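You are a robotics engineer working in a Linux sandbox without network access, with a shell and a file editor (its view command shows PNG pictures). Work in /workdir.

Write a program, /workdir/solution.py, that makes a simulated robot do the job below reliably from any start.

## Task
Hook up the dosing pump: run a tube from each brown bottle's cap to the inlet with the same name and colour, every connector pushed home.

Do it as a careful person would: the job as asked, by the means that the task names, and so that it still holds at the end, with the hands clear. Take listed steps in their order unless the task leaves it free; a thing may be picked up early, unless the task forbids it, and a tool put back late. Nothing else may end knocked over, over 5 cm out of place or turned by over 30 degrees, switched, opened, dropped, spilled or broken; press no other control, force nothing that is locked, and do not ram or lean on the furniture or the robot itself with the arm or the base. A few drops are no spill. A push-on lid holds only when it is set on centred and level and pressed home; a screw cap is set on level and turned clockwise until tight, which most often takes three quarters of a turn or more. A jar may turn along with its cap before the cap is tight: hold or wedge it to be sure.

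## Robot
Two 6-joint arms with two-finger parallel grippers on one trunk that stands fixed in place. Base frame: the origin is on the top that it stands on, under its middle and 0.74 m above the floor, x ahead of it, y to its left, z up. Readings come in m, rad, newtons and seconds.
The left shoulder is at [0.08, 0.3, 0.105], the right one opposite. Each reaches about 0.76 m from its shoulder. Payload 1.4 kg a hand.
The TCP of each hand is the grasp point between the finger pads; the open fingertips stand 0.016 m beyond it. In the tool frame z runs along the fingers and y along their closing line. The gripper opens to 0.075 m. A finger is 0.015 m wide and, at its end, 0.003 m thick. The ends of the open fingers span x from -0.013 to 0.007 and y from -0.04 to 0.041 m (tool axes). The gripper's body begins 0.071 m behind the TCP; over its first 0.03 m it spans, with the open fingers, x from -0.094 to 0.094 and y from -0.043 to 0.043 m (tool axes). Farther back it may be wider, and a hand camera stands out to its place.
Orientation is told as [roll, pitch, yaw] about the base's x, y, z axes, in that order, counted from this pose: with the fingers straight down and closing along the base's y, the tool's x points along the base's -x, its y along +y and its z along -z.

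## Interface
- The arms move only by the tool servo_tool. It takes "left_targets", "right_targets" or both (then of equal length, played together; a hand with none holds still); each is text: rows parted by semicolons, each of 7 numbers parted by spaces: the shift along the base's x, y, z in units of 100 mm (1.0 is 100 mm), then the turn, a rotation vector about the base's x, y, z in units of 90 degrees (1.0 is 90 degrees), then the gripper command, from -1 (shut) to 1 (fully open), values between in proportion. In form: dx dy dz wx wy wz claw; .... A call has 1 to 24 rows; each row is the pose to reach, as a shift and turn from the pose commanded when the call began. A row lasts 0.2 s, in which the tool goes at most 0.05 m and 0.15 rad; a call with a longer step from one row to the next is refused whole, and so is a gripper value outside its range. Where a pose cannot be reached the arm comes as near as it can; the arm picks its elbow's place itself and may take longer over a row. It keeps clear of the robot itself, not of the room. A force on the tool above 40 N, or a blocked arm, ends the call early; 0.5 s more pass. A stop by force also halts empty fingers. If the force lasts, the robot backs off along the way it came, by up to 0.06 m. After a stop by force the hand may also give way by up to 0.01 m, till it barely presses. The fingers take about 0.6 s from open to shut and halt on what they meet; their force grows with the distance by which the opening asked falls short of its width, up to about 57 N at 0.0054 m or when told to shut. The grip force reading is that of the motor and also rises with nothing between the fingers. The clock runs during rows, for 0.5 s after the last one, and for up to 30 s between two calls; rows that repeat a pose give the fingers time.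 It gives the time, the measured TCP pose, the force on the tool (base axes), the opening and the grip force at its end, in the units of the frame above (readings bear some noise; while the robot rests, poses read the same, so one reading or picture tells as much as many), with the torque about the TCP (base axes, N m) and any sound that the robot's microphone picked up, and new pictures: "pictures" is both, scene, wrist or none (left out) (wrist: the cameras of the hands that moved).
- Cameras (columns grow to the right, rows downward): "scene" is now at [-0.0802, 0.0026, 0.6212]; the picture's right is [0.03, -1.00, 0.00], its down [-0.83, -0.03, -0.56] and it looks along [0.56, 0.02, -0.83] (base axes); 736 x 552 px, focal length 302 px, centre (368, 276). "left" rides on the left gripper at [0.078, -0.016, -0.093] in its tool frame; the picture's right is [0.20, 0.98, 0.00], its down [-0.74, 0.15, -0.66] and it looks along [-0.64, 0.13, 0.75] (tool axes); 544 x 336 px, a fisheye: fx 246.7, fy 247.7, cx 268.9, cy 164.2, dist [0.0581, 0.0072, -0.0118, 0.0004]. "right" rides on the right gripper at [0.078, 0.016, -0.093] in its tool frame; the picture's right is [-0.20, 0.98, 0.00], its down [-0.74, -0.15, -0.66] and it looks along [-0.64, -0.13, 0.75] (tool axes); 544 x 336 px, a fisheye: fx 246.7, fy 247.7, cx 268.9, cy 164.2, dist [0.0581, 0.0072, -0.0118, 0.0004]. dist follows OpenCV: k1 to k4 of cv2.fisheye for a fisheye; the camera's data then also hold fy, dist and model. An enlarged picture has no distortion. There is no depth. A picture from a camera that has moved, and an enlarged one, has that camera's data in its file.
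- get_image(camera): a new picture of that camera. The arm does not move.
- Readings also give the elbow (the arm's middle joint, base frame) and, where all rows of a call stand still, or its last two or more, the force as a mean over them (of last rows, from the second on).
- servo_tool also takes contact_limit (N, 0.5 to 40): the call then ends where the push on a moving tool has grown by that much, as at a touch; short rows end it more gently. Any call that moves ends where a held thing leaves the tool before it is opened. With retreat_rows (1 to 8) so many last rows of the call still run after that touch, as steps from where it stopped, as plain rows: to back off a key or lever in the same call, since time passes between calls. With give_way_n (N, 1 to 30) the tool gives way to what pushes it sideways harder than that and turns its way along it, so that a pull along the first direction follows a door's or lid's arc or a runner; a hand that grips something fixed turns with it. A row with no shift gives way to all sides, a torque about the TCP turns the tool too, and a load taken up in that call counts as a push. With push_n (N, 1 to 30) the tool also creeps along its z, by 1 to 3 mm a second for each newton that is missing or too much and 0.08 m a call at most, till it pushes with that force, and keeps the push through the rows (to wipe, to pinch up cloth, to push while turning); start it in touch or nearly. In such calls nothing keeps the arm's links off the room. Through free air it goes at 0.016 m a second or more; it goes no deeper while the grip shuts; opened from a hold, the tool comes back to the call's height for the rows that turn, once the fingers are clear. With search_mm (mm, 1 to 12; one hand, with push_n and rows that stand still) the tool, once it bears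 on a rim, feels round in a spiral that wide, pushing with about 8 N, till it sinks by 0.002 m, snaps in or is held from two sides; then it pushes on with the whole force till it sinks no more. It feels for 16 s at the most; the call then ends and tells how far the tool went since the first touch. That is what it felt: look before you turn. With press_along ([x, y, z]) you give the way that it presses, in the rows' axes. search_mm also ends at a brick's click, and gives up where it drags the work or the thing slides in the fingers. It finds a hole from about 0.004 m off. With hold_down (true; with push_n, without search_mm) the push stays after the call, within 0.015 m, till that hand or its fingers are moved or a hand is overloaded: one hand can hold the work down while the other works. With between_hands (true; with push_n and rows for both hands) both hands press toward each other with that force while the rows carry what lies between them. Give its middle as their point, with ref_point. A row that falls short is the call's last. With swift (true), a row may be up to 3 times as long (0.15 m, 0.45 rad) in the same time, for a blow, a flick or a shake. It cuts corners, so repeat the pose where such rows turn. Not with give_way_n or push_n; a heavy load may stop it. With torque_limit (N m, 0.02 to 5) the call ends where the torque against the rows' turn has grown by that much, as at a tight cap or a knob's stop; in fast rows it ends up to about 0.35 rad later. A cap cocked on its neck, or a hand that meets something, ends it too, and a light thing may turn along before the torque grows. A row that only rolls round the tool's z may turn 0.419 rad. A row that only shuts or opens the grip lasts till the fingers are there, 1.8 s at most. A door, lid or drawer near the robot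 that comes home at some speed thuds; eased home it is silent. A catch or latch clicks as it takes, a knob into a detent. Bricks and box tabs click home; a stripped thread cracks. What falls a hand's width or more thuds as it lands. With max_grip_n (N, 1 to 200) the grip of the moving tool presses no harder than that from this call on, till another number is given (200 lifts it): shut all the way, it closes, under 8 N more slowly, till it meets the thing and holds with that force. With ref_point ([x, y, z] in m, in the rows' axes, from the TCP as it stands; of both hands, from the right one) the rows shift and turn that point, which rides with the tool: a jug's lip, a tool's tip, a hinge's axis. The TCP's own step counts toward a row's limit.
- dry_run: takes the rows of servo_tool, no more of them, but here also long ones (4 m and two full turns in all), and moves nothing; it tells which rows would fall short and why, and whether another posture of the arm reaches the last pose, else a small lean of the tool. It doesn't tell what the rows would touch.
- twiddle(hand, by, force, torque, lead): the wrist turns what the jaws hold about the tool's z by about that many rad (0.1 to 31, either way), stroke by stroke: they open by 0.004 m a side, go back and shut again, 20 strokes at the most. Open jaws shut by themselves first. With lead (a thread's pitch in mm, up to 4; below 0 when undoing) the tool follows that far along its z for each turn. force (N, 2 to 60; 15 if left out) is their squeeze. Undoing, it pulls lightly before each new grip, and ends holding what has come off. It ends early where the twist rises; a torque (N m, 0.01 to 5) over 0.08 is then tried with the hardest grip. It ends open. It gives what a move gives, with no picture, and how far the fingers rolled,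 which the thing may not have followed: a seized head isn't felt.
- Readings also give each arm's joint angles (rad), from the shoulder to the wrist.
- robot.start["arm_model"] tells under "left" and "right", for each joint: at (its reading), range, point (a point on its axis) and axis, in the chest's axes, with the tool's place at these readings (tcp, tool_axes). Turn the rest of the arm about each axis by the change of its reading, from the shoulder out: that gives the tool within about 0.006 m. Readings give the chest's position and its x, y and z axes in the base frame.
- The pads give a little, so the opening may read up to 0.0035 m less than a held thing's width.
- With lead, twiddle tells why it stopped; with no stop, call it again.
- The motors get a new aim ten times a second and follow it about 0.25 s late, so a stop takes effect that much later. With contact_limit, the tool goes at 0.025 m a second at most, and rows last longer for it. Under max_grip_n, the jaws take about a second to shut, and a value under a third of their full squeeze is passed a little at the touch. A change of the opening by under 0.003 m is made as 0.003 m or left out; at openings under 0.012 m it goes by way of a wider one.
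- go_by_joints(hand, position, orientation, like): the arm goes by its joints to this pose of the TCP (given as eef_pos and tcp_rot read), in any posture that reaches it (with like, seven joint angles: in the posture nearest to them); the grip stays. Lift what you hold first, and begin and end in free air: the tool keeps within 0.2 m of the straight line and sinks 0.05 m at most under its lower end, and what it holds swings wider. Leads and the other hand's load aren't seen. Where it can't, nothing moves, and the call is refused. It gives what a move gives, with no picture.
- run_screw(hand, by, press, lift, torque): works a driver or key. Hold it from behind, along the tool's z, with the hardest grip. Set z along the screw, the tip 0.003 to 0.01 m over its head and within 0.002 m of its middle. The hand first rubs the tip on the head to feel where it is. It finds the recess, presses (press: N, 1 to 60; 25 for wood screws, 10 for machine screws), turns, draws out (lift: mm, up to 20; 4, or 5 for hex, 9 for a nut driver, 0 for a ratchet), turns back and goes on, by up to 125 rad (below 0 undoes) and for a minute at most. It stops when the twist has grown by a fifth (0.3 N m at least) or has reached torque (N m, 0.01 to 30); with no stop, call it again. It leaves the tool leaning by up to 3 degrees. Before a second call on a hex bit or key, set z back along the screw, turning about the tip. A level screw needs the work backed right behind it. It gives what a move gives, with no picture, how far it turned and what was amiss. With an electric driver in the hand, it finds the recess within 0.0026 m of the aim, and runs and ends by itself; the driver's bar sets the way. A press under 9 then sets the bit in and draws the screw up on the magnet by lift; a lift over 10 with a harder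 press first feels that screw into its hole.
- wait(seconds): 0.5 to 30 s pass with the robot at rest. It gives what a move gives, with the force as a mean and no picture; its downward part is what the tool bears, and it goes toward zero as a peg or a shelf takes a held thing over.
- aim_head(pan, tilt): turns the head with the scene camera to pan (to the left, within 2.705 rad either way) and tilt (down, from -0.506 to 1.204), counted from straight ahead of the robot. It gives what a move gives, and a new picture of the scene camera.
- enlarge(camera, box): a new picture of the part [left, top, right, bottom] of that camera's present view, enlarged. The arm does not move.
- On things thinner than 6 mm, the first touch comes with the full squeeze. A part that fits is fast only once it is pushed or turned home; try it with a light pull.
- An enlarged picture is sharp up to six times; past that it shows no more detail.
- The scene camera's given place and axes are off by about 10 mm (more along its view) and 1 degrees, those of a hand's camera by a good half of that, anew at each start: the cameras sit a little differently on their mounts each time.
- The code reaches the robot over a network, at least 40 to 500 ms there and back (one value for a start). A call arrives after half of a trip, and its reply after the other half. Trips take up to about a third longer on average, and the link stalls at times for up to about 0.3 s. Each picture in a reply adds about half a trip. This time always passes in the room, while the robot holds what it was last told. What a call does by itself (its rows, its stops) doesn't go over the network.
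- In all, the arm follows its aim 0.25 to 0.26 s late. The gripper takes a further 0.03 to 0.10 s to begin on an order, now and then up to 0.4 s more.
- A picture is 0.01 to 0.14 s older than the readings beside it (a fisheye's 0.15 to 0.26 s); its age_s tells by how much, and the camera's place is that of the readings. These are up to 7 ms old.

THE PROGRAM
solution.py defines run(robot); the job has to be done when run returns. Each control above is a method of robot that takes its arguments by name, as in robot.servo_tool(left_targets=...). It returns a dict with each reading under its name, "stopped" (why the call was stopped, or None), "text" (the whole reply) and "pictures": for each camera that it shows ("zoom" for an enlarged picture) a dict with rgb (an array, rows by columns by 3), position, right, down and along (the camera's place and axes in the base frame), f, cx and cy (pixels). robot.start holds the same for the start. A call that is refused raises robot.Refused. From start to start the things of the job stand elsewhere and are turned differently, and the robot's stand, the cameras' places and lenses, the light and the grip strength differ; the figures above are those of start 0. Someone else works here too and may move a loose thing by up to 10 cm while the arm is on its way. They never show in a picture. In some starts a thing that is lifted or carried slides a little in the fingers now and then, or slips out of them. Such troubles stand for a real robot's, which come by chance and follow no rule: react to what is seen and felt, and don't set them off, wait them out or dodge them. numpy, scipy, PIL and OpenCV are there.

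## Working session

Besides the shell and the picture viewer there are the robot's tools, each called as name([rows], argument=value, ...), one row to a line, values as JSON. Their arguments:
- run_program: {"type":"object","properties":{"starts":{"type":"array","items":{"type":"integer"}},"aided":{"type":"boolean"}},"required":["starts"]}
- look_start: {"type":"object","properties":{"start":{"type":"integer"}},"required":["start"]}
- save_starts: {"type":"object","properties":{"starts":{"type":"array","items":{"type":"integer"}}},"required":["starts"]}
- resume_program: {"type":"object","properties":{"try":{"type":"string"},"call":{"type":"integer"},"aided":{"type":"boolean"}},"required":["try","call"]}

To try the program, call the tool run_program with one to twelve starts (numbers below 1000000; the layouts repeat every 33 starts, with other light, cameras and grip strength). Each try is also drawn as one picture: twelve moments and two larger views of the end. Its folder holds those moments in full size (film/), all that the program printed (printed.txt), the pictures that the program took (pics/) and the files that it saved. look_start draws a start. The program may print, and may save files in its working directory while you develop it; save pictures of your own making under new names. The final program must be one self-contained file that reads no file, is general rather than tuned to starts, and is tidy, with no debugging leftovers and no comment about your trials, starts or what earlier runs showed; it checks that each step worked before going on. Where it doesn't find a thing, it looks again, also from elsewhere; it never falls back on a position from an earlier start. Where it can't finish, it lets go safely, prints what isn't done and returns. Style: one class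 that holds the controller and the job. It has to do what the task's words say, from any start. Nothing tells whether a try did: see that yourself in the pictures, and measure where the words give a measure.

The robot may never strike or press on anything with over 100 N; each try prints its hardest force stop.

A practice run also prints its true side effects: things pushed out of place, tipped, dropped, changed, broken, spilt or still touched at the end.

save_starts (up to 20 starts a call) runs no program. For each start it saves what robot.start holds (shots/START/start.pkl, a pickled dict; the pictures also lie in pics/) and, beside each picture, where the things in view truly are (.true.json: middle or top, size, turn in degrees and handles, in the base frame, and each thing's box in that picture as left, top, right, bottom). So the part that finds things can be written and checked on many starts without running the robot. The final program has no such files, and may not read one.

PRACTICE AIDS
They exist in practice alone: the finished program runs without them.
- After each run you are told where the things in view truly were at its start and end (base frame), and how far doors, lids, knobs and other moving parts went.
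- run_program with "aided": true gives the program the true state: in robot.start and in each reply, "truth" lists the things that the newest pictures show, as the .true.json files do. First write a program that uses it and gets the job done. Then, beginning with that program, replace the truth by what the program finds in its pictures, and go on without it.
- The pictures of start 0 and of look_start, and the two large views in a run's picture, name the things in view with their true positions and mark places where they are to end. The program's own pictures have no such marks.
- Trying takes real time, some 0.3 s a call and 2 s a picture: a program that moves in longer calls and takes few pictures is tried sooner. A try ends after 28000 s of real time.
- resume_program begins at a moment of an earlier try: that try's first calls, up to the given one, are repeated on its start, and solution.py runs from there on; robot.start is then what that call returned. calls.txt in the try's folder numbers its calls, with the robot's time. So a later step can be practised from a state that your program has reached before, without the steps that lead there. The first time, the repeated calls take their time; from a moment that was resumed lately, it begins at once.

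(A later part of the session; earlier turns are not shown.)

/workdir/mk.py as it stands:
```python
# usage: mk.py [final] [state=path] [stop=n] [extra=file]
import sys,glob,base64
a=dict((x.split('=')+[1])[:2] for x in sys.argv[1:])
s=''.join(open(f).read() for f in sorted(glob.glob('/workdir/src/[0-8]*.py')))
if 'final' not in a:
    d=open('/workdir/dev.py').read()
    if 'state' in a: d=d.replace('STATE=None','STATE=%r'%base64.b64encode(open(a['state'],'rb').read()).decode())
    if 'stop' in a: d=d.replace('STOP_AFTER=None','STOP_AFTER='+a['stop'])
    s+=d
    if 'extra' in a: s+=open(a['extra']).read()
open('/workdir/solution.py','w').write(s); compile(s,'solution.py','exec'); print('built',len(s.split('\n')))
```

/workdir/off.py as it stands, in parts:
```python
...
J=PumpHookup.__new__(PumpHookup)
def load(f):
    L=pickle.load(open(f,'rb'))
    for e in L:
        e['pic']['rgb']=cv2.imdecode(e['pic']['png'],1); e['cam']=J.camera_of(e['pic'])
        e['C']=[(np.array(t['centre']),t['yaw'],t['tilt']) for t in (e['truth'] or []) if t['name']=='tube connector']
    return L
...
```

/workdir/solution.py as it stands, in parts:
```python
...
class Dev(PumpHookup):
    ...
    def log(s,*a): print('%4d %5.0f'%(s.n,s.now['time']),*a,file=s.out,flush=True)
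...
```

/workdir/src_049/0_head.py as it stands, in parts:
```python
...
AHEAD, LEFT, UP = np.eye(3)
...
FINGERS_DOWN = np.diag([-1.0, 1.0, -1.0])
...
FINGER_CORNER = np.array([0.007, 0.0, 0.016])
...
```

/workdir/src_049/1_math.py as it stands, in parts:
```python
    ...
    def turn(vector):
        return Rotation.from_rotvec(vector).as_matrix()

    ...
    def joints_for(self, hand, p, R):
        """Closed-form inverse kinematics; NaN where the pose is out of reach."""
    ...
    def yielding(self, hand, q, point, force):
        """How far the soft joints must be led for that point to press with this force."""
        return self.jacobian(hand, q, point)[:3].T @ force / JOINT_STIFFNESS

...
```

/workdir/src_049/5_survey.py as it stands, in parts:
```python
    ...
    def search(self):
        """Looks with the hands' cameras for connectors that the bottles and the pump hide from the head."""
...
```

View /workdir/v/a.png

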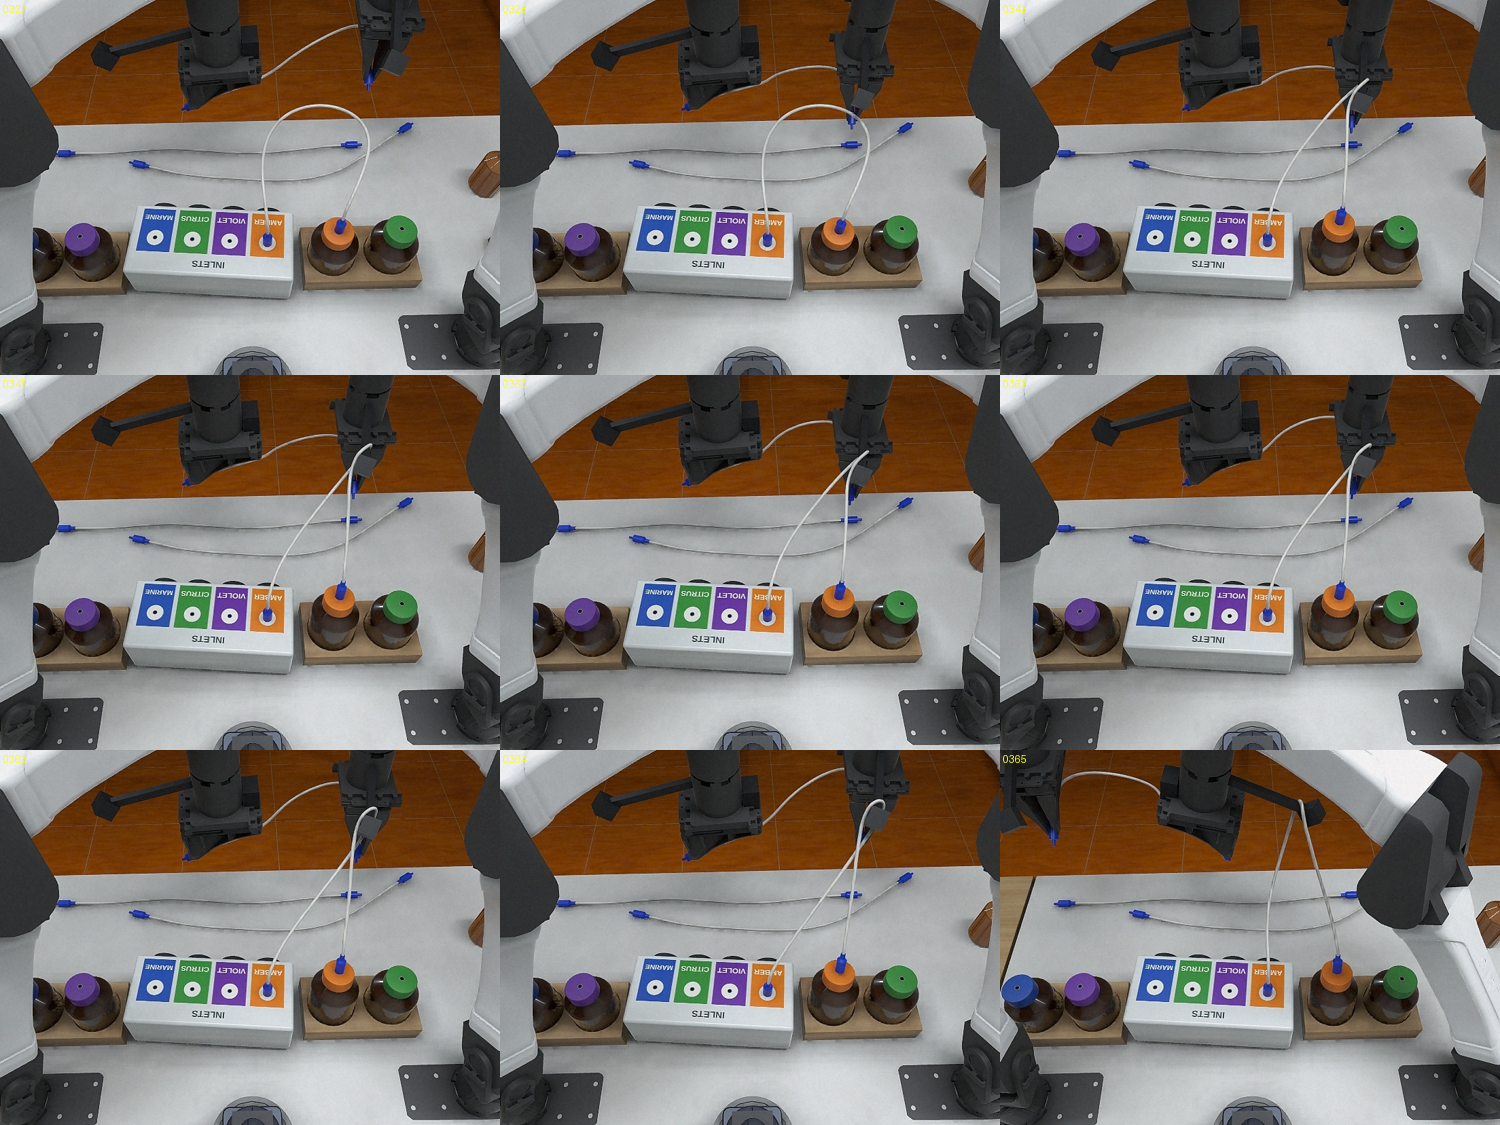

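```bash
cd /workdir && awk '$1<=100' runs/049_start4/log.txt | grep -v -e corner -e sight -e closing -e pairs -e lane| cut -c1-260; echo; awk '$1>=30 && $1<=175' runs/049_start14/log.txt | grep -e survey -e pick -e lay -e step -e TXT -e SAY -e plug -e swing -e put| cut -c1-260
```

```text
   7     6 survey *(269.0 230.9)86/0.7 *(363.1 336.4)86/0.9 *(445.2 329.8)84/0.9 *(465.0 129.9)31/0.9 *(249.6 -292.7)-99/1.0 *(317.6 -251.8)-91/1.0 *(340.0 -156.3)-91/1.0 *(405.9 -162.6)-93/1.0
  37    67 --- step 0
  38    67   pump (0.0 0.0) (0.0 0.0) []
  40    67 survey (269.0 230.9)86/0.7 (363.1 336.7)85/0.9 (445.2 329.9)84/0.9 (465.0 129.9)31/0.9 (249.6 -292.7)-99/1.0 (317.6 -251.9)-91/1.0 (340.0 -156.3)-91/1.0 (405.9 -162.6)-93/1.0
  40    67 pick right (317.6 -251.9 5.9) True score 0.0220 open 0.020 roll 0.00
  57    96   -> True w 0.0104
  57    96 --- step 1
  60   100 survey *(276.1 160.3)103/1.0 (363.1 336.4)86/0.9 (445.2 329.9)84/0.9 (461.7 134.9)40/0.9 (249.6 -292.7)-99/1.0 (340.0 -156.3)-91/1.0 (405.9 -162.6)-93/1.0
  60   100 pick left (276.1 160.3 6.0) True score 0.0208 open 0.023 roll 0.00
  73   121   -> True w 0.0104
  76   130   span 0.475 [ 0.7 -1.2  0.1] [1.  1.1 0. ]
  77   131 share True
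  77   131 --- step 2
  80   138   inspect left True ('(3.1 -1.1 14.0)', 56.7, 0.7, 0.91) w 0.0104
  80   138 swing left 0.05
  95   164   inspect left True ('(-2.2 -1.1 15.5)', 26.3, 0.6, 0.9) w 0.0104
  95   164 --- step 3
  98   174    TXT heard: thud, thud
  99   174   inspect right True ('(3.6 0.1 13.7)', 59.2, -0.3, 0.89) w 0.0104
  99   174 swing right 0.12

  37    58 --- step 0
  40    58 survey (294.4 240.8)73/0.9 (339.0 314.6)79/0.9 (355.6 213.8)90/1.0 (261.6 -242.0)-106/1.0 (353.8 -228.5)-57/0.9 (378.2 -280.2)-85/1.0
  40    58 pick right (261.6 -242.0 6.0) True score 0.0220 open 0.020 roll 0.00
  53    77 --- step 1
  56    80 survey *(284.9 191.6)85/1.0 (339.0 314.6)79/0.9 (355.6 213.7)90/1.0 (353.8 -228.5)-57/0.9 (378.2 -280.2)-85/1.0
  56    80 pick left (284.9 191.6 5.9) True score 0.0208 open 0.023 roll 0.00
  73   107 --- step 2
  76   113 swing left 0.04
  90   136 swing left 0.04
 104   158 swing left 0.25
 120   182 --- step 3
 124   191 swing right 0.15
 136   211 swing right 0.15
 153   238 swing right 0.15
 167   261 --- step 4
 167   261 put_down right
 171   272    TXT heard: thud, thud
 174   276 --- step 5
```

```bash
cd /workdir && ls runs/049_start4/film runs/049_start14/film | tr '\n' ' '; ls runs/049_start4/pics | head -8; ls shots | tr '\n' ' '; python3 - <<'E'
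import json,glob
for s in sorted(map(int,[x.split('/')[-1] for x in glob.glob('shots/*')])):
    f=glob.glob('shots/%d/pics/*scene*.true.json'%s)
    if not f: continue
    T=json.load(open(f[0])); T=T if isinstance(T,list) else T.get('things',T)
    row=[t['centre'][0] for t in T if 'marine feed' in t['name']]
    C=[t for t in T if t['name']=='tube connector']; U=[t for t in T if t['name']=='feed tube']
    print(s,row,len(C),'conn x-row max %.3f'%(max(t['centre'][0] for t in C)-row[0]),'zmin',min(t['centre'][2] for t in C),'tube mid',[round(t['centre'][0]-row[0],3) for t in U])
E
```

```text
runs/049_start14/film: 00_0s.png 01_49s.png 02_111s.png 03_175s.png 04_270s.png 05_418s.png 06_639s.png 07_789s.png 08_978s.png 09_1205s.png 10_1564s.png 11_1849s.png  runs/049_start4/film: 00_0s.png 01_38s.png 02_61s.png 03_99s.png 04_146s.png 05_208s.png 06_263s.png 07_365s.png 08_502s.png 09_655s.png 10_727s.png 11_844s.png 000_left.json
000_left.png
000_right.json
000_right.png
000_scene.json
000_scene.png
003_scene.json
003_scene.png
0 1 10 11 12 13 14 15 16 17 18 19 2 20 21 22 23 24 25 26 27 28 29 3 30 31 32 4 5 6 7 8 9 0 [0.175] 8 conn x-row max 0.235 zmin 0.006 tube mid [0.223, 0.08, 0.142, 0.076]
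1 [0.175] 8 conn x-row max 0.226 zmin 0.006 tube mid [0.22, 0.165, 0.162, 0.097]
2 [0.175] 7 conn x-row max 0.195 zmin 0.006 tube mid [0.187, 0.164, 0.103, 0.124]
3 [0.175] 8 conn x-row max 0.243 zmin 0.006 tube mid [0.222, 0.136, 0.154, 0.081]
4 [0.175] 8 conn x-row max 0.261 zmin 0.006 tube mid [0.223, 0.118, 0.15, 0.09]
5 [0.225] 8 conn x-row max 0.235 zmin 0.006 tube mid [0.223, 0.167, 0.147, 0.092]
6 [0.175] 8 conn x-row max 0.230 zmin 0.006 tube mid [0.227, 0.092, 0.157, 0.136]
7 [0.175] 8 conn x-row max 0.242 zmin 0.006 tube mid [0.221, 0.103, 0.173, 0.124]
8 [0.175] 8 conn x-row max 0.247 zmin 0.006 tube mid [0.219, 0.165, 0.121, 0.117]
9 [0.175] 8 conn x-row max 0.210 zmin 0.006 tube mid [0.208, 0.185, 0.118, 0.073]
10 [0.225] 8 conn x-row max 0.190 zmin 0.006 tube mid [0.186, 0.142, 0.159, 0.089]
11 [0.175] 8 conn x-row max 0.241 zmin 0.006 tube mid [0.227, 0.106, 0.159, 0.065]
12 [0.175] 8 conn x-row max 0.239 zmin 0.006 tube mid [0.218, 0.162, 0.167, 0.11]
13 [0.175] 8 conn x-row max 0.235 zmin 0.006 tube mid [0.183, 0.202, 0.146, 0.072]
14 [0.175] 8 conn x-row max 0.215 zmin 0.006 tube mid [0.205, 0.099, 0.117, 0.128]
15 [0.175] 8 conn x-row max 0.233 zmin 0.006 tube mid [0.228, 0.181, 0.139, 0.104]
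16 [0.175] 8 conn x-row max 0.237 zmin 0.006 tube mid [0.226, 0.164, 0.129, 0.088]
17 [0.175] 8 conn x-row max 0.247 zmin 0.006 tube mid [0.228, 0.197, 0.113, 0.135]
18 [0.175] 8 conn x-row max 0.291 zmin -0.004 tube mid [0.229, 0.202, 0.105, 0.086]
19 [0.225] 8 conn x-row max 0.238 zmin 0.006 tube mid [0.216, 0.127, 0.167, 0.072]
20 [0.175] 8 conn x-row max 0.223 zmin 0.006 tube mid [0.186, 0.072, 0.136, 0.088]
21 [0.175] 8 conn x-row max 0.225 zmin 0.006 tube mid [0.189, 0.169, 0.129, 0.104]
22 [0.175] 8 conn x-row max 0.241 zmin 0.006 tube mid [0.238, 0.208, 0.156, 0.092]
23 [0.175] 7 conn x-row max 0.243 zmin 0.006 tube mid [0.088, 0.194, 0.152, 0.083]
24 [0.175] 8 conn x-row max 0.228 zmin 0.006 tube mid [0.216, 0.191, 0.172, 0.064]
25 [0.175] 8 conn x-row max 0.236 zmin 0.006 tube mid [0.228, 0.112, 0.116, 0.097]
26 [0.175] 8 conn x-row max 0.235 zmin 0.006 tube mid [0.192, 0.074, 0.156, 0.093]
27 [0.225] 8 conn x-row max 0.246 zmin 0.006 tube mid [0.245, 0.193, 0.166, 0.097]
28 [0.175] 7 conn x-row max 0.240 zmin 0.006 tube mid [0.215, 0.121, 0.073, 0.102]
29 [0.175] 8 conn x-row max 0.249 zmin 0.006 tube mid [0.248, 0.162, 0.162, 0.123]
30 [0.175] 7 conn x-row max 0.254 zmin 0.006 tube mid [0.206, 0.195, 0.114, 0.104]
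31 [0.175] 8 conn x-row max 0.245 zmin 0.006 tube mid [0.227, 0.201, 0.164, 0.089]
32 [0.175] 8 conn x-row max 0.197 zmin 0.006 tube mid [0.131, 0.134, 0.159, 0.073]
```

```bash
cd /workdir && python3 - <<'E'
from PIL import Image
ims=[Image.open(p) for p in ['runs/049_start4/film/00_0s.png','runs/049_start4/film/04_146s.png','runs/049_start4/film/05_208s.png','runs/049_start14/film/00_0s.png','runs/049_start14/film/03_175s.png','runs/049_start14/film/04_270s.png']]
M=Image.new('RGB',(1500,720))
for i,im in enumerate(ims): M.paste(im.crop((170,100,470,316)).resize((500,360),Image.LANCZOS),(i%3*500,i//3*360))
M.save('v/a.png')
E
cat shots/4/pics/000_scene.true.json | python3 -c "
import json,sys
T=json.load(sys.stdin); T=T if isinstance(T,list) else T.get('things',T)
for t in T:
    if 'tube' in t['name']: print(t['name'],t['centre'],t.get('yaw'))"
```

```text
feed tube [0.398, 0.08, 0.003] None
tube connector [0.378, -0.166, 0.006] -5.0
tube connector [0.417, 0.326, 0.006] 176.0
feed tube [0.293, -0.065, 0.005] None
tube connector [0.223, -0.297, 0.006] -11.0
tube connector [0.436, 0.126, 0.006] 123.0
feed tube [0.325, 0.087, 0.003] None
tube connector [0.313, -0.16, 0.006] -3.0
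tube connector [0.336, 0.334, 0.006] 177.0
feed tube [0.265, -0.014, 0.003] None
tube connector [0.291, -0.256, 0.006] -4.0
tube connector [0.243, 0.229, 0.006] 177.0
```

View /workdir/v/a.png

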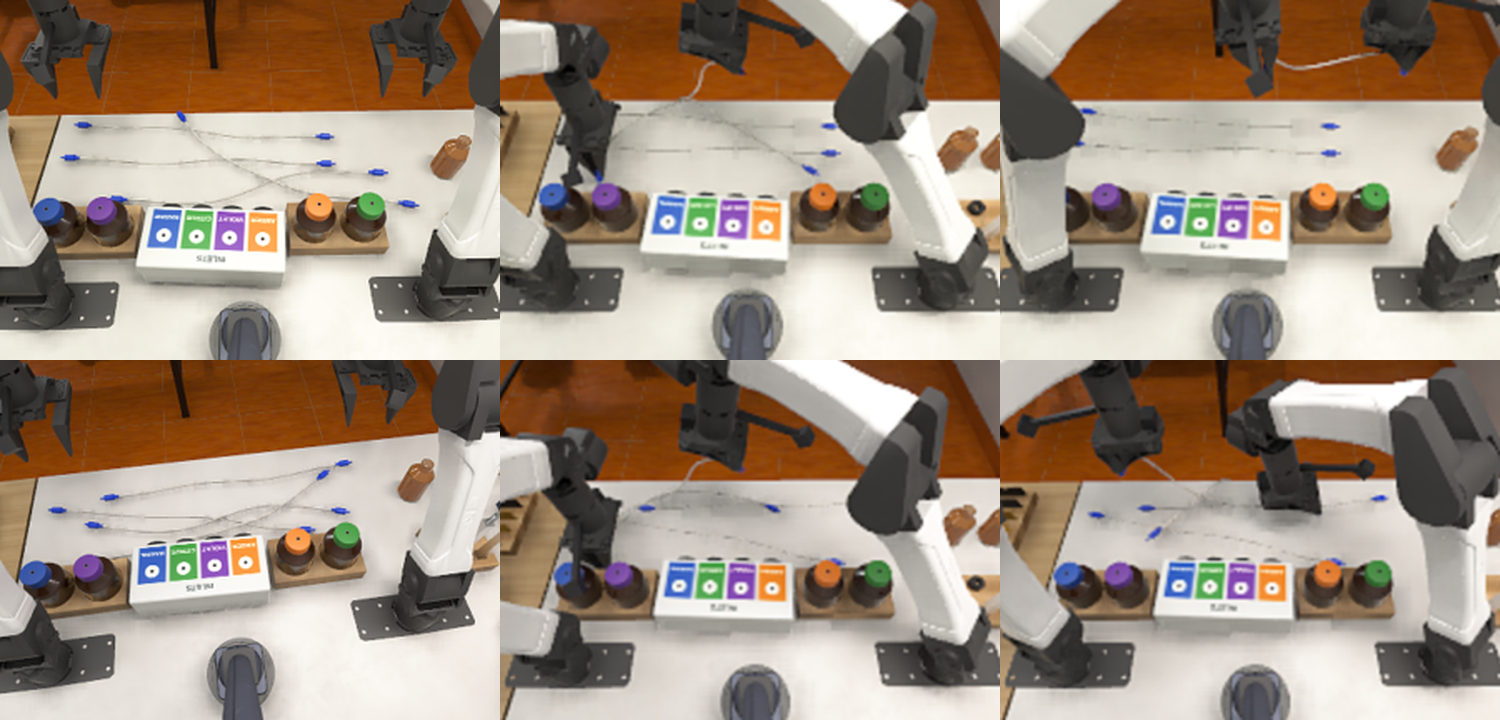

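```bash
cd /workdir && python3 - <<'E'
import re,glob,numpy as np
n=0
for f in sorted(glob.glob('runs/04[89]*/log.txt')):
    L=open(f).read().splitlines(); out=[]
    for i,l in enumerate(L):
        if ' lay_out ' in l and 'FORCE' not in l:
            spot=np.array(list(map(float,re.search(r'\(([^)]*)\)',l)[1].split())))
            s=next((x for x in L[i+1:i+4] if 'survey' in x),'')
            M=re.findall(r'\*\(([^)]*)\)(-?\d+)',s); M=[(np.array(list(map(float,a.split())))-spot,int(b)) for a,b in M]
            M.sort(key=lambda m:np.linalg.norm(m[0]))
            nxt=next((x.split()[2] for x in L[i+1:] if re.search(r' (pick|lay_out|put_down) ',x) and 'FORCE' not in x),'')
            out.append('%s:%s%s%s'%(l.split()[3][0],'(%.0f,%.0f)%d'%(*M[0][0],M[0][1]) if M else 'none','+%d'%(len(M)-1) if len(M)>1 else '','' if nxt=='pick' else '!'+nxt[:3])); n+=1
    if out: print(f.split('/')[1],' '.join(out))
print(n)
E
```

```text
049_start0 r:(18,-13)74 l:(18,-4)-76+1
049_start11 l:(12,19)-82 r:(50,-11)75
049_start12 r:(4,-9)82 l:(29,25)-77+1 l:(10,11)-81
049_start14 l:(23,47)-44
049_start18 r:(28,-8)78+1 r:(37,-12)78 r:(69,-25)65
049_start19 l:(30,10)-73
049_start2 l:(24,-9)-80
049_start3 r:(23,-24)107 r:(31,-22)111!lay r:(29,-27)108 r:(28,-30)83 l:(15,45)-67
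049_start5 l:(15,2)-76 r:(17,-6)77+1
049_start7 l:none!lay l:none!lay l:(33,33)-65+1 r:(-15,-20)79
049_start9 l:(21,8)-77
25
```

```bash
cd /workdir && sed -n '/def colouring/,/def fit_socket/p;/def sockets_in/,/^    def /p;/def head_view/,/^    def /p' src/3_see.py src/1_math.py| head -90; grep -h "SAY open" runs/049*/log.txt | cut -c1-120; grep -n "def " src/3_see.py
```

```text
    def head_view(self, y):
        """The head's view of the bench about this y."""
        centre = np.array([0.29, y, 0.03])
        half = 0.27 * self.head["f"] / np.linalg.norm(centre - self.head["place"])
        return self.camera_of(self.zoom("scene", self.head, self.project(self.head, centre), [half, 0.75 * half]))

    def hand_view(self, hand, place, span):
    def sockets_in(self, cam, level):
        """Dark holes in the middle of a coloured cap, or of a white disc on a coloured label."""
        rgb = cam["rgb"] / self.cast(cam["rgb"])
        bright = rgb.max(-1)
        size = cam["f"] / np.linalg.norm(self.on_level(cam, cam["centre"], level) - cam["place"])
        core = cv2.GaussianBlur(bright, (0, 0), 0.0009 * size)
        dip = core / (cv2.GaussianBlur(bright, (0, 0), 0.005 * size) + 1)
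        lowest = ndimage.minimum_filter(dip, int(0.008 * size) + 1)
        ring = self.circle(32)
        found = []
        for v, u in zip(*np.nonzero((dip == lowest) & (dip < 0.75))):
            pixel = np.array([u, v], float)
            if self.rays(cam, pixel)[2] > -0.3:
                continue
            place = self.on_level(cam, pixel, level)
            near, far = (self.sample(rgb, self.project(cam, place + r * ring)) for r in (0.0065, 0.0148))
            colours = self.chroma(far)
            colour = np.median(colours.real) + 1j * np.median(colours.imag)
            even = (np.abs(colours - colour) < 0.35 * abs(colour)).mean()
            contrast = core[v, u] / (np.percentile(near.max(1), 20) + 1)
            if abs(colour) > 0.3 and even > 0.6 and contrast < 0.7:
                kind = "inlet" if np.median(np.abs(self.chroma(near))) < 0.5 * abs(colour) else "cap"
                found.append({"kind": kind, "pixel": pixel, "hue": np.angle(colour), "score": even - contrast})
        return found

    def colouring(self, cam, socket):
    def colouring(self, cam, socket):
        """How strongly each pixel shows this socket's colour."""
        rgb = cv2.GaussianBlur(cam["rgb"], (0, 0), 0.8) / self.cast(cam["rgb"])
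        chroma = self.chroma(rgb) * np.sqrt(rgb.max(-1) / 255)
        rivals = [s["hue"] for s in self.sockets if s["kind"] == socket["kind"] and s is not socket]
        own, *others = ((chroma * np.exp(-1j * hue)).real for hue in [socket["hue"], *rivals])
        return np.where(own > np.max(others, 0), own, 0.0)

    def spot(self, cam, socket, guess, span):
        """Where a pale middle lies in a field of the socket's colour, on the level of the guess and near it."""
        core, inner, outer = SOCKET_PATTERN[socket["kind"]]
        step = span / 100
        x, y = np.meshgrid(*2 * [step * np.arange(-100 - int(outer / step), 101 + int(outer / step))], indexing="ij")
        points, radius = guess + np.stack([x, y, 0 * x], -1), np.hypot(x, y)
        colour = self.sample(self.colouring(cam, socket), self.project(cam, points))
        field, middle = (fftconvolve(colour, mask / mask.sum(), "same")
                         for mask in ((radius > inner) & (radius < outer), radius < core))
        best = np.unravel_index(np.argmax((field - 1.2 * middle) * (radius < span)), radius.shape)
        return points[best] if field[best] > 0.08 and middle[best] < 0.6 * field[best] else None

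    def fit_socket(self, cam, socket, middle):
 907  1305 SAY open ['(162.4 -108.3 104.0)']
 987  1444 SAY open []
 914  1355 SAY open ['(231.1 -105.0 104.0)']
 824  1215 SAY open ['(220.4 -125.9 104.0)']
 891  1348 SAY open ['(177.0 -187.5 104.0)']
1163  1919 SAY open []
4:    def camera_of(picture, shift=0.0):
10:    def in_tool_frame(cam, p, R):
13:    def zoom(self, name, cam, pixel, half):
21:    def head_view(self, y):
27:    def hand_view(self, hand, place, span):
39:    def project(cam, points):
44:    def rays(cam, pixels):
48:    def on_level(self, cam, pixels, height):
53:    def sample(image, pixels):
61:    def chroma(rgb):
67:    def circle(count):
71:    def sharpen(self, rgb, points, normals):
82:    def blue_blobs(self, cam, least, shadows):
102:    def cast(self, rgb):
111:    def outline_gap(self, cam, middle, axis, pixels):
122:    def fit_connector(self, cam, edge, middle, axis, prior, grains):
128:            def pose(x):
131:            def misfit(x):
138:    def lying_connectors(self, cam, level, slack):
164:    def sockets_in(self, cam, level):
189:    def colouring(self, cam, socket):
197:    def spot(self, cam, socket, guess, span):
209:    def fit_socket(self, cam, socket, middle):
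229:            def pose(x):
232:            def misfit(x):
```

```bash
cd /workdir && cat zv.py; python3 zv.py 049_start0 2 520 open_sockets
```

```text
# zv.py run cols height sel...: sheet of zooms by call number (a-b ranges) or by caller name, with fits drawn
from off import *
import sys
Z=zooms(sys.argv[1]); ims=[]
def hit(z,s):
    if s[0].isdigit():
        a=[int(x) for x in s.split('-')]; return a[0]<=z['n']<=a[-1]
    return z['caller']==[s]
for z in Z:
    if not any(hit(z,s) for s in sys.argv[4:]): continue
    cam=zcam(z); im=bgr(cam)
    if z['caller']==['inspect']:
        cam=J.in_tool_frame(cam,*z['pose']); r=J.held_connector(cam)
        if r: draw(im,cam,r['middle'],r['axis']); print(z['n'],(r['middle']*1e3).round(1),np.degrees(np.arctan2(r['axis'][0],r['axis'][2])).round(1),round(r['fit'],2))
    cv2.putText(im,'%d %s'%(z['n'],z['h']),(5,30),0,1,(0,0,255),2); ims.append(im)
sheet(ims,int(sys.argv[2]),int(sys.argv[3]))
```

View /workdir/v/a.png

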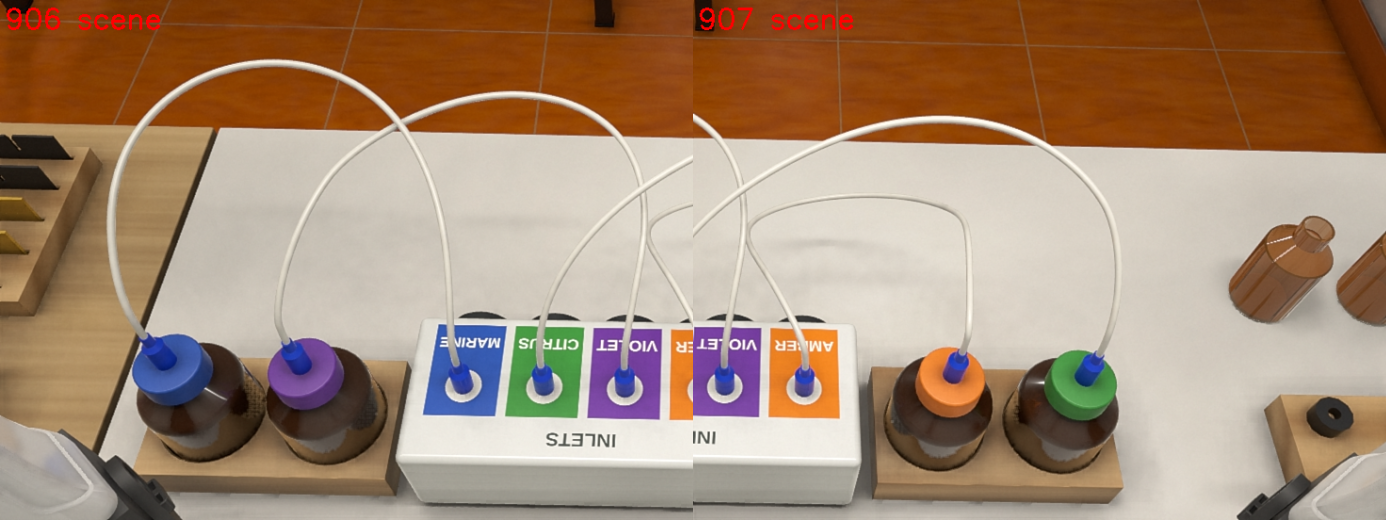

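```bash
cd /workdir && awk '$1>=425 && $1<=458' runs/049_start4/log.txt | grep -v -e sight -e inspect | cut -c1-190; echo; awk '$1>=362 && $1<=378' runs/049_start5/log.txt | grep -v -e sight -e inspect | cut -c1-190;  grep -e "plug " -e short -e "insert" runs/049_start11/log.txt | cut -c1-170 | sed -n 5,22p
```

```text
 432   721     tip-hole (5.6 2.5 8.2) true (143.0 73.0 105.0) yaw -49.0 tilt 2
 434   725     bear_down True from (-1.9 -0.2 18.2) to (-0.9 -0.2 8.4) F [-0.8 -1.3  1.6]
 435   725   aligned; tip moved (1.0 -0.2 -1.7) tip-hole (5.4 1.9 -0.1) q [-1.36 -0.12  1.96  1.29  0.35 -1.72] true (145.0 73.0 95.0) yaw -49.0 tilt 2
 439   729     tip-hole (1.3 0.5 6.7) true (140.0 72.0 102.0) yaw -49.0 tilt 2
 447   740     set_on True 8 -1.1,-1.6,6 -1.1,-2.2,3 -0.6,-1.9,3 -0.5,-0.0,2 0.2,0.7,2 -0.3,0.3,2 -0.1,-0.1,2 0.2,0.7,0
 447   740     on hole (0.2 0.7 -0.4) F [ 0.6 -0.6  0.3]
 448   741     press 6 tip (0.1 -0.3 -2.8) F [-1.1 -0.2  5. ] rot [ 0.  -0.2  0.1]
 449   742    TXT left : row 2 (row 2: the arm would meet the robot's body; short by 0.005 m and 0.017 rad)
 449   742     press 11 tip (-1.7 -0.5 -4.0) F [ 1.1 -0.4  7.7] rot [ 0.   0.3 -0. ]
 450   744    TXT left : row 1 (row 1: the arm would meet the robot's body; short by 0.012 m and 0.035 rad)
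 450   744     press 15 tip (-1.6 -0.5 -4.0) F [ 0.7 -0.4  7.7] rot [ 0.   0.3 -0. ]
 451   745    TXT left : row 1 (row 1: the arm would meet the robot's body; short by 0.009 m and 0.035 rad)
 451   745     press 18 tip (-1.6 -0.5 -4.0) F [0.1 0.4 8.7] rot [ 0.   0.3 -0. ]
 452   746    TXT left : row 1 (row 1: the arm would meet the robot's body; short by 0.01 m and 0.035 rad)
 452   746     press 21 tip (-1.6 -0.5 -4.0) F [ 0.2 -0.8  8.6] rot [ 0.   0.3 -0. ]
 453   747    TXT left : row 1 (row 1: the arm would meet the robot's body; short by 0.008 m and 0.035 rad)
 453   747     press 24 tip (-1.6 -0.5 -4.0) F [1.5 0.  7.9] rot [ 0.   0.3 -0. ]
 454   749    TXT heard: snap
 454   749     press 27 tip (-3.4 2.0 -11.0) F [-1.  -3.3 15.2] rot [0.4 0.9 0.2]
 455   750    TXT left : row 2 (row 2: the arm would meet the robot's body; short by 0.007 m and 0.035 rad)
 455   750     press 7 tip (-3.6 1.1 -10.8) F [-0.5 -1.5 17. ] rot [0.1 0.8 0.5]
 456   751    TXT left : row 1 (row 1: the arm would meet the robot's body; short by 0.009 m and 0.035 rad)
 456   751     press 1 tip (-3.7 1.1 -10.8) F [ 0.  -2.8 17.3] rot [0.1 0.8 0.5]
 456   751   insert True
 457   752 STOP stopped in row 1 (left hand): the force on the tool passed its limit at 40 N (the readings are from after the stop); the commanded pose is n

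 362   560     bear_down True from (-1.1 0.5 18.0) to (0.3 1.6 8.7) F [-0.1  1.6  2.3]
 363   560   aligned; tip moved (0.5 0.1 -0.9) tip-hole (7.2 -0.8 -0.3) q [ 1.18  0.31  1.5   1.27 -0.4   1.52] true (235.0 22.0 95.0) yaw -87.0 tilt 2
 368   564     tip-hole (0.3 -0.5 6.9) true (228.0 22.0 102.0) yaw -87.0 tilt 2
 372   569     set_on True 4 0.6,0.6,7 0.5,-0.2,3 -0.2,0.1,3 -0.8,0.3,-0
 372   569     on hole (-0.8 0.3 -0.4) F [-0.5  0.8  1.7]
 373   570     press 6 tip (-0.9 0.6 -2.7) F [-0.4  0.8  6.3] rot [-0.2  0.3  0.2]
 374   572     press 11 tip (-2.0 1.0 -5.2) F [ 0.6  0.2 11.6] rot [-0.1  0.4 -0.3]
 375   573     press 15 tip (-2.2 1.0 -6.7) F [ 0.   0.3 13.3] rot [-0.   0.2 -0.1]
 376   574 STOP stopped in row 2 (right hand): the force on the tool passed its limit at 40 N (the readings are from after the stop); the commanded pose is 
 376   574    TXT heard: snap
 376   574     press 18 tip (-0.4 0.1 -9.1) F [0.1 0.4 0.2] rot [-0.4 -0.2 -0.2]
 377   575     press 1 tip (-0.1 0.2 -9.1) F [0.5 0.9 3.6] rot [-0.3 -0.2 -0.3]
 377   575   insert True
 217   369   insert True
 460   831 plug right inlet (156.9 26.0 78.0) az 170
 512   904   insert False
 517   911    TXT right hand would fall short: row 5 (row 5: the arm would meet the robot's body; short by 0.035 m and 0.14 rad; no clear posture reaches the last pose 
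 518   911 plug right inlet (157.3 26.0 78.0) az 200
 542   943    TXT right : row 1 (row 1: the arm would meet the robot's body; short by 0.003 m and 0.0 rad)
 543   944    TXT right : row 1 (row 1: the arm would meet the robot's body; short by 0.004 m and 0.0 rad)
 544   945    TXT right : row 1 (row 1: the arm would meet the robot's body; short by 0.004 m and 0.0 rad)
 545   946    TXT right : row 1 (row 1: the arm would meet the robot's body; short by 0.004 m and 0.0 rad)
 546   947    TXT right : row 1 (row 1: the arm would meet the robot's body; short by 0.003 m and 0.0 rad)
 547   948    TXT right : row 1 (row 1: the arm would meet the robot's body; short by 0.004 m and 0.0 rad)
 548   949    TXT right : row 1 (row 1: the arm would meet the robot's body; short by 0.004 m and 0.0 rad)
 549   950    TXT right : row 1 (row 1: the arm would meet the robot's body; short by 0.009 m and 0.0 rad)
 550   952    TXT right : row 1 (row 1: the arm would meet the robot's body; short by 0.007 m and 0.035 rad)
 551   953    TXT right : row 1 (row 1: the arm would meet the robot's body; short by 0.01 m and 0.035 rad)
 552   954    TXT right : row 1 (row 1: the arm would meet the robot's body; short by 0.008 m and 0.035 rad)
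 553   955    TXT right : row 1 (row 1: the arm would meet the robot's body; short by 0.008 m and 0.035 rad)
 554   956    TXT right : row 1 (row 1: the arm would meet the robot's body; short by 0.01 m and 0.035 rad)
```

```bash
cd /workdir && cat src/1_math.py; sed -n 82,110p src/3_see.py
```

```text
    # ---------------------------------------------------------------- geometry

    @staticmethod
    def unit(v):
        return np.asarray(v, float) / np.linalg.norm(v)

    @staticmethod
    def turn(vector):
        return Rotation.from_rotvec(vector).as_matrix()

    @staticmethod
    def turn_of(R):
        return Rotation.from_matrix(R).as_rotvec()

    @staticmethod
    def heading(angle):
        return np.array([np.cos(angle), np.sin(angle), 0.0])

    @staticmethod
    def grip_axes(axis, camera_side, angle):
        """Tool axes that hold a spigot along `axis`, at `angle` from the fingers."""
        z = np.cos(angle) * axis - np.sin(angle) * camera_side
        x = np.sin(angle) * axis + np.cos(angle) * camera_side
        return np.c_[x, np.cross(z, x), z]

    @staticmethod
    def arm_base(hand):
        return np.array([0.06, 0.3 * SIDE[hand], 0.0])

    def joints_for(self, hand, p, R):
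        """Closed-form inverse kinematics; NaN where the pose is out of reach."""
        w = p - R @ TCP_OFFSET - self.arm_base(hand)
        yaw = np.arctan2(w[1], w[0])
        out, left = self.heading(yaw), self.heading(yaw + np.pi / 2)
        x, z = R[:, 0], R[:, 2]
        pitch = np.arctan2(-z[2], z @ out)
        under = -np.sin(pitch) * out - np.cos(pitch) * UP
        roll = np.arctan2(x @ np.cross(z, under), x @ under)
        a = w @ out - WRIST * np.cos(pitch) - SHOULDER[0]
        b = w[2] + WRIST * np.sin(pitch) - SHOULDER[1]
        d = np.hypot(a, b)
        if not abs(UPPER_ARM - FOREARM) < d < UPPER_ARM + FOREARM:
            return np.full(6, np.nan)
        shoulder = np.arctan2(a, b) - np.arccos((UPPER_ARM**2 + d * d - FOREARM**2) / (2 * UPPER_ARM * d))
        elbow = np.pi + FOREARM_BEND - np.arccos((UPPER_ARM**2 + FOREARM**2 - d * d) / (2 * UPPER_ARM * FOREARM))
        wrist = (pitch - shoulder - elbow + 1.5 * np.pi) % (2 * np.pi) - np.pi
        return np.array([yaw, shoulder, elbow, wrist, np.arcsin(np.clip(z @ left, -1, 1)), roll])

    def chain(self, hand, q):
        """The TCP's pose and each joint's place and axis."""
        out, left = self.heading(q[0]), self.heading(q[0] + np.pi / 2)
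        pitches = np.cumsum([q[1] - np.pi / 2, q[2] - FOREARM_BEND, q[3] + FOREARM_BEND, np.pi / 2])
        upper, fore, link, under = (np.cos(a) * out - np.sin(a) * UP for a in pitches)
        base = self.arm_base(hand)
        shoulder = base + SHOULDER[0] * out + SHOULDER[1] * UP
        elbow = shoulder + UPPER_ARM * upper
        pitch_joint = elbow + FOREARM * fore
        wrist = pitch_joint + WRIST * link
        z = np.cos(q[4]) * link + np.sin(q[4]) * left
        x = np.cos(q[5]) * under + np.sin(q[5]) * np.cross(z, under)
        R = np.c_[x, np.cross(z, x), z]
        places = np.array([base, shoulder, elbow, pitch_joint, wrist, wrist])
        return wrist + R @ TCP_OFFSET, R, places, np.array([UP, left, left, left, -under, z])

    def jacobian(self, hand, q, point):
        """Motion of a point that is given in the tool frame, per joint."""
        p, R, places, axes = self.chain(hand, q)
        return np.vstack([np.cross(axes, p + R @ point - places).T, axes.T])

    def yielding(self, hand, q, point, force):
        """How far the soft joints must be led for that point to press with this force."""
        return self.jacobian(hand, q, point)[:3].T @ force / JOINT_STIFFNESS

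    @staticmethod
    def joint_room(q):
        return -1.0 if np.isnan(q).any() else min((q - JOINT_LOW).min(), (JOINT_HIGH - q).min())

    def blue_blobs(self, cam, least, shadows):
        """The outlines of the connector-blue patches; next to shadows only the blueness tells the edge."""
        rgb = cv2.GaussianBlur(cam["rgb"], (0, 0), 0.8)
        rgb = rgb / self.cast(rgb)
        blue = rgb[..., 2] - rgb[..., :2].max(-1)
        mask = ((blue > 0.3 * (rgb[..., 2] + 20)) & (rgb[..., 0] < rgb[..., 1] + 0.25 * blue + 4)).astype(np.uint8)
        mask = cv2.morphologyEx(mask, cv2.MORPH_CLOSE, np.ones((3, 3), np.uint8))
        blobs = []
        for contour in cv2.findContours(mask, cv2.RETR_EXTERNAL, cv2.CHAIN_APPROX_NONE)[0]:
            if cv2.contourArea(contour) < least:
                continue
            points = contour[:, 0].astype(float)
            along = np.roll(points, -3, 0) - np.roll(points, 3, 0)
            normals = np.c_[-along[:, 1], along[:, 0]] / (np.linalg.norm(along, axis=1)[:, None] + 1e-9)
            inside = ((points > 1) & (points < np.array(mask.shape[::-1]) - 2)).all(1)
            every = max(1, len(points) // 400)
            edge = self.sharpen(blue[..., None] if shadows else rgb, points[inside][::every], normals[inside][::every])
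            blobs.append({"edge": edge, "moments": cv2.moments(contour), "cut": not inside.all()})
        return blobs

    def cast(self, rgb):
        """The colour cast, from the bright and nearly grey parts."""
        pixels = rgb[::4, ::4].reshape(-1, 3)
        grey = pixels[(np.abs(self.chroma(pixels)) < 0.25) & (pixels.min(1) > 90) & (pixels.max(1) < 252)]
        if len(grey) < 100:
            return np.ones(3, np.float32)
        colour = np.median(grey, 0)
        return colour / colour.mean()
```

```bash
cd /workdir && cat off.py | head -30; python3 mk.py final >/dev/null; cat > t1.py <<'E'
from off import *
for hand,y,yaw in (('left',0.271,0),('left',0.33,0),('right',-0.171,0),('right',-0.23,0),('right',-0.23,0.3)):
  for row in (0.175,0.225):
    out=[]
    for lean in (0,0.2,0.4,0.6):
        R=J.turn(yaw*UP)@J.turn(lean*LEFT)@FINGERS_DOWN
        q=J.joints_for(hand,np.array([row+0.04,y,0.02])-R@FINGER_CORNER,R)
        q2=q+J.yielding(hand,q,FINGER_CORNER,-4*AHEAD)
        out.append('%.2f/%.2f'%(q[3],q2[3]))
    print(hand,y,yaw,row,out,q.round(2))
E
python3 t1.py
```

```text
import pickle,glob,cv2,numpy as np,time
np.set_printoptions(precision=4,suppress=True,linewidth=170)
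G={}
exec(''.join(open(f).read() for f in sorted(glob.glob('/workdir/src/[0-8]*.py'))),G); globals().update(G)
J=PumpHookup.__new__(PumpHookup)
def load(f):
    L=pickle.load(open(f,'rb'))
    for e in L:
        e['pic']['rgb']=cv2.imdecode(e['pic']['png'],1); e['cam']=J.camera_of(e['pic'])
        e['C']=[(np.array(t['centre']),t['yaw'],t['tilt']) for t in (e['truth'] or []) if t['name']=='tube connector']
    return L
def draw(im,cam,c,a,col=(0,0,255)):
    u=J.unit(np.cross(a,c-cam['place'])); ring=J.circle(24)[:,:2]@np.array([u,np.cross(a,u)])
    for part in CONNECTOR:
        P=J.project(cam,np.concatenate([c+s*a+r*ring for s,r in part])); P=P[ConvexHull(P).vertices]
        cv2.polylines(im,[(P*16).round().astype(np.int32)],True,col,1,cv2.LINE_AA,4)
def bgr(cam): return cam['rgb'][...,::-1].astype(np.uint8).copy()
def sheet(ims,cols,h,out='v/a.png'):
    ims=[cv2.resize(i,None,fx=h/i.shape[0],fy=h/i.shape[0],interpolation=cv2.INTER_AREA)[:h] for i in ims]
    rows=[np.hstack(ims[i:i+cols]) for i in range(0,len(ims),cols)]; w=max(r.shape[1] for r in rows)
    cv2.imwrite(out,np.vstack([np.pad(r,((0,0),(0,w-r.shape[1]),(0,0))) for r in rows]))
def zooms(run):
    d=sorted(glob.glob('/workdir/runs/'+run+'*'),key=len)[0]; Z=pickle.load(open(d+'/zooms.pkl','rb'))
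    F=sorted(glob.glob(d+'/pics/*_zoom.png'),key=lambda f:int(f.split('/')[-1].split('_')[0]))[-len(Z):]
    for z,f in zip(Z,F): z['file']=f
    return Z
def zcam(z,lens=True):
    pic=dict(z['pic'],rgb=cv2.imread(z['file'])[...,::-1])
    return J.camera_of(pic,z['pose'][1]@z['lens'] if z['pose'] and lens else 0.0)
left 0.271 0 0.175 ['0.97/1.09', '1.09/1.19', '1.21/1.31', '1.34/1.42'] [-0.1   0.44  1.96  1.34 -0.05 -0.08]
left 0.271 0 0.225 ['0.95/1.07', '1.11/1.22', '1.28/1.37', '1.44/1.52'] [-0.08  0.61  1.7   1.44 -0.05 -0.07]
left 0.33 0 0.175 ['0.97/1.09', '1.09/1.19', '1.21/1.31', '1.34/1.42'] [0.1  0.45 1.96 1.34 0.06 0.08]
left 0.33 0 0.225 ['0.95/1.07', '1.11/1.22', '1.28/1.37', '1.44/1.52'] [0.09 0.61 1.7  1.44 0.05 0.07]
right -0.171 0 0.175 ['0.95/1.05', '1.08/1.17', '1.21/1.30', '1.35/1.42'] [0.41 0.52 1.84 1.35 0.22 0.34]
right -0.171 0 0.225 ['0.96/1.06', '1.12/1.22', '1.29/1.38', '1.46/1.54'] [0.35 0.67 1.58 1.46 0.2  0.3 ]
right -0.23 0 0.175 ['0.97/1.07', '1.08/1.19', '1.21/1.30', '1.34/1.42'] [0.23 0.46 1.93 1.34 0.13 0.19]
right -0.23 0 0.225 ['0.95/1.06', '1.12/1.22', '1.28/1.37', '1.44/1.52'] [0.2  0.62 1.67 1.44 0.11 0.16]
right -0.23 0.3 0.175 ['0.96/1.07', '1.09/1.19', '1.23/1.31', '1.36/1.44'] [0.37 0.49 1.89 1.36 0.04 0.06]
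right -0.23 0.3 0.225 ['0.96/1.06', '1.12/1.23', '1.29/1.39', '1.46/1.54'] [0.32 0.64 1.64 1.46 0.01 0.01]
```

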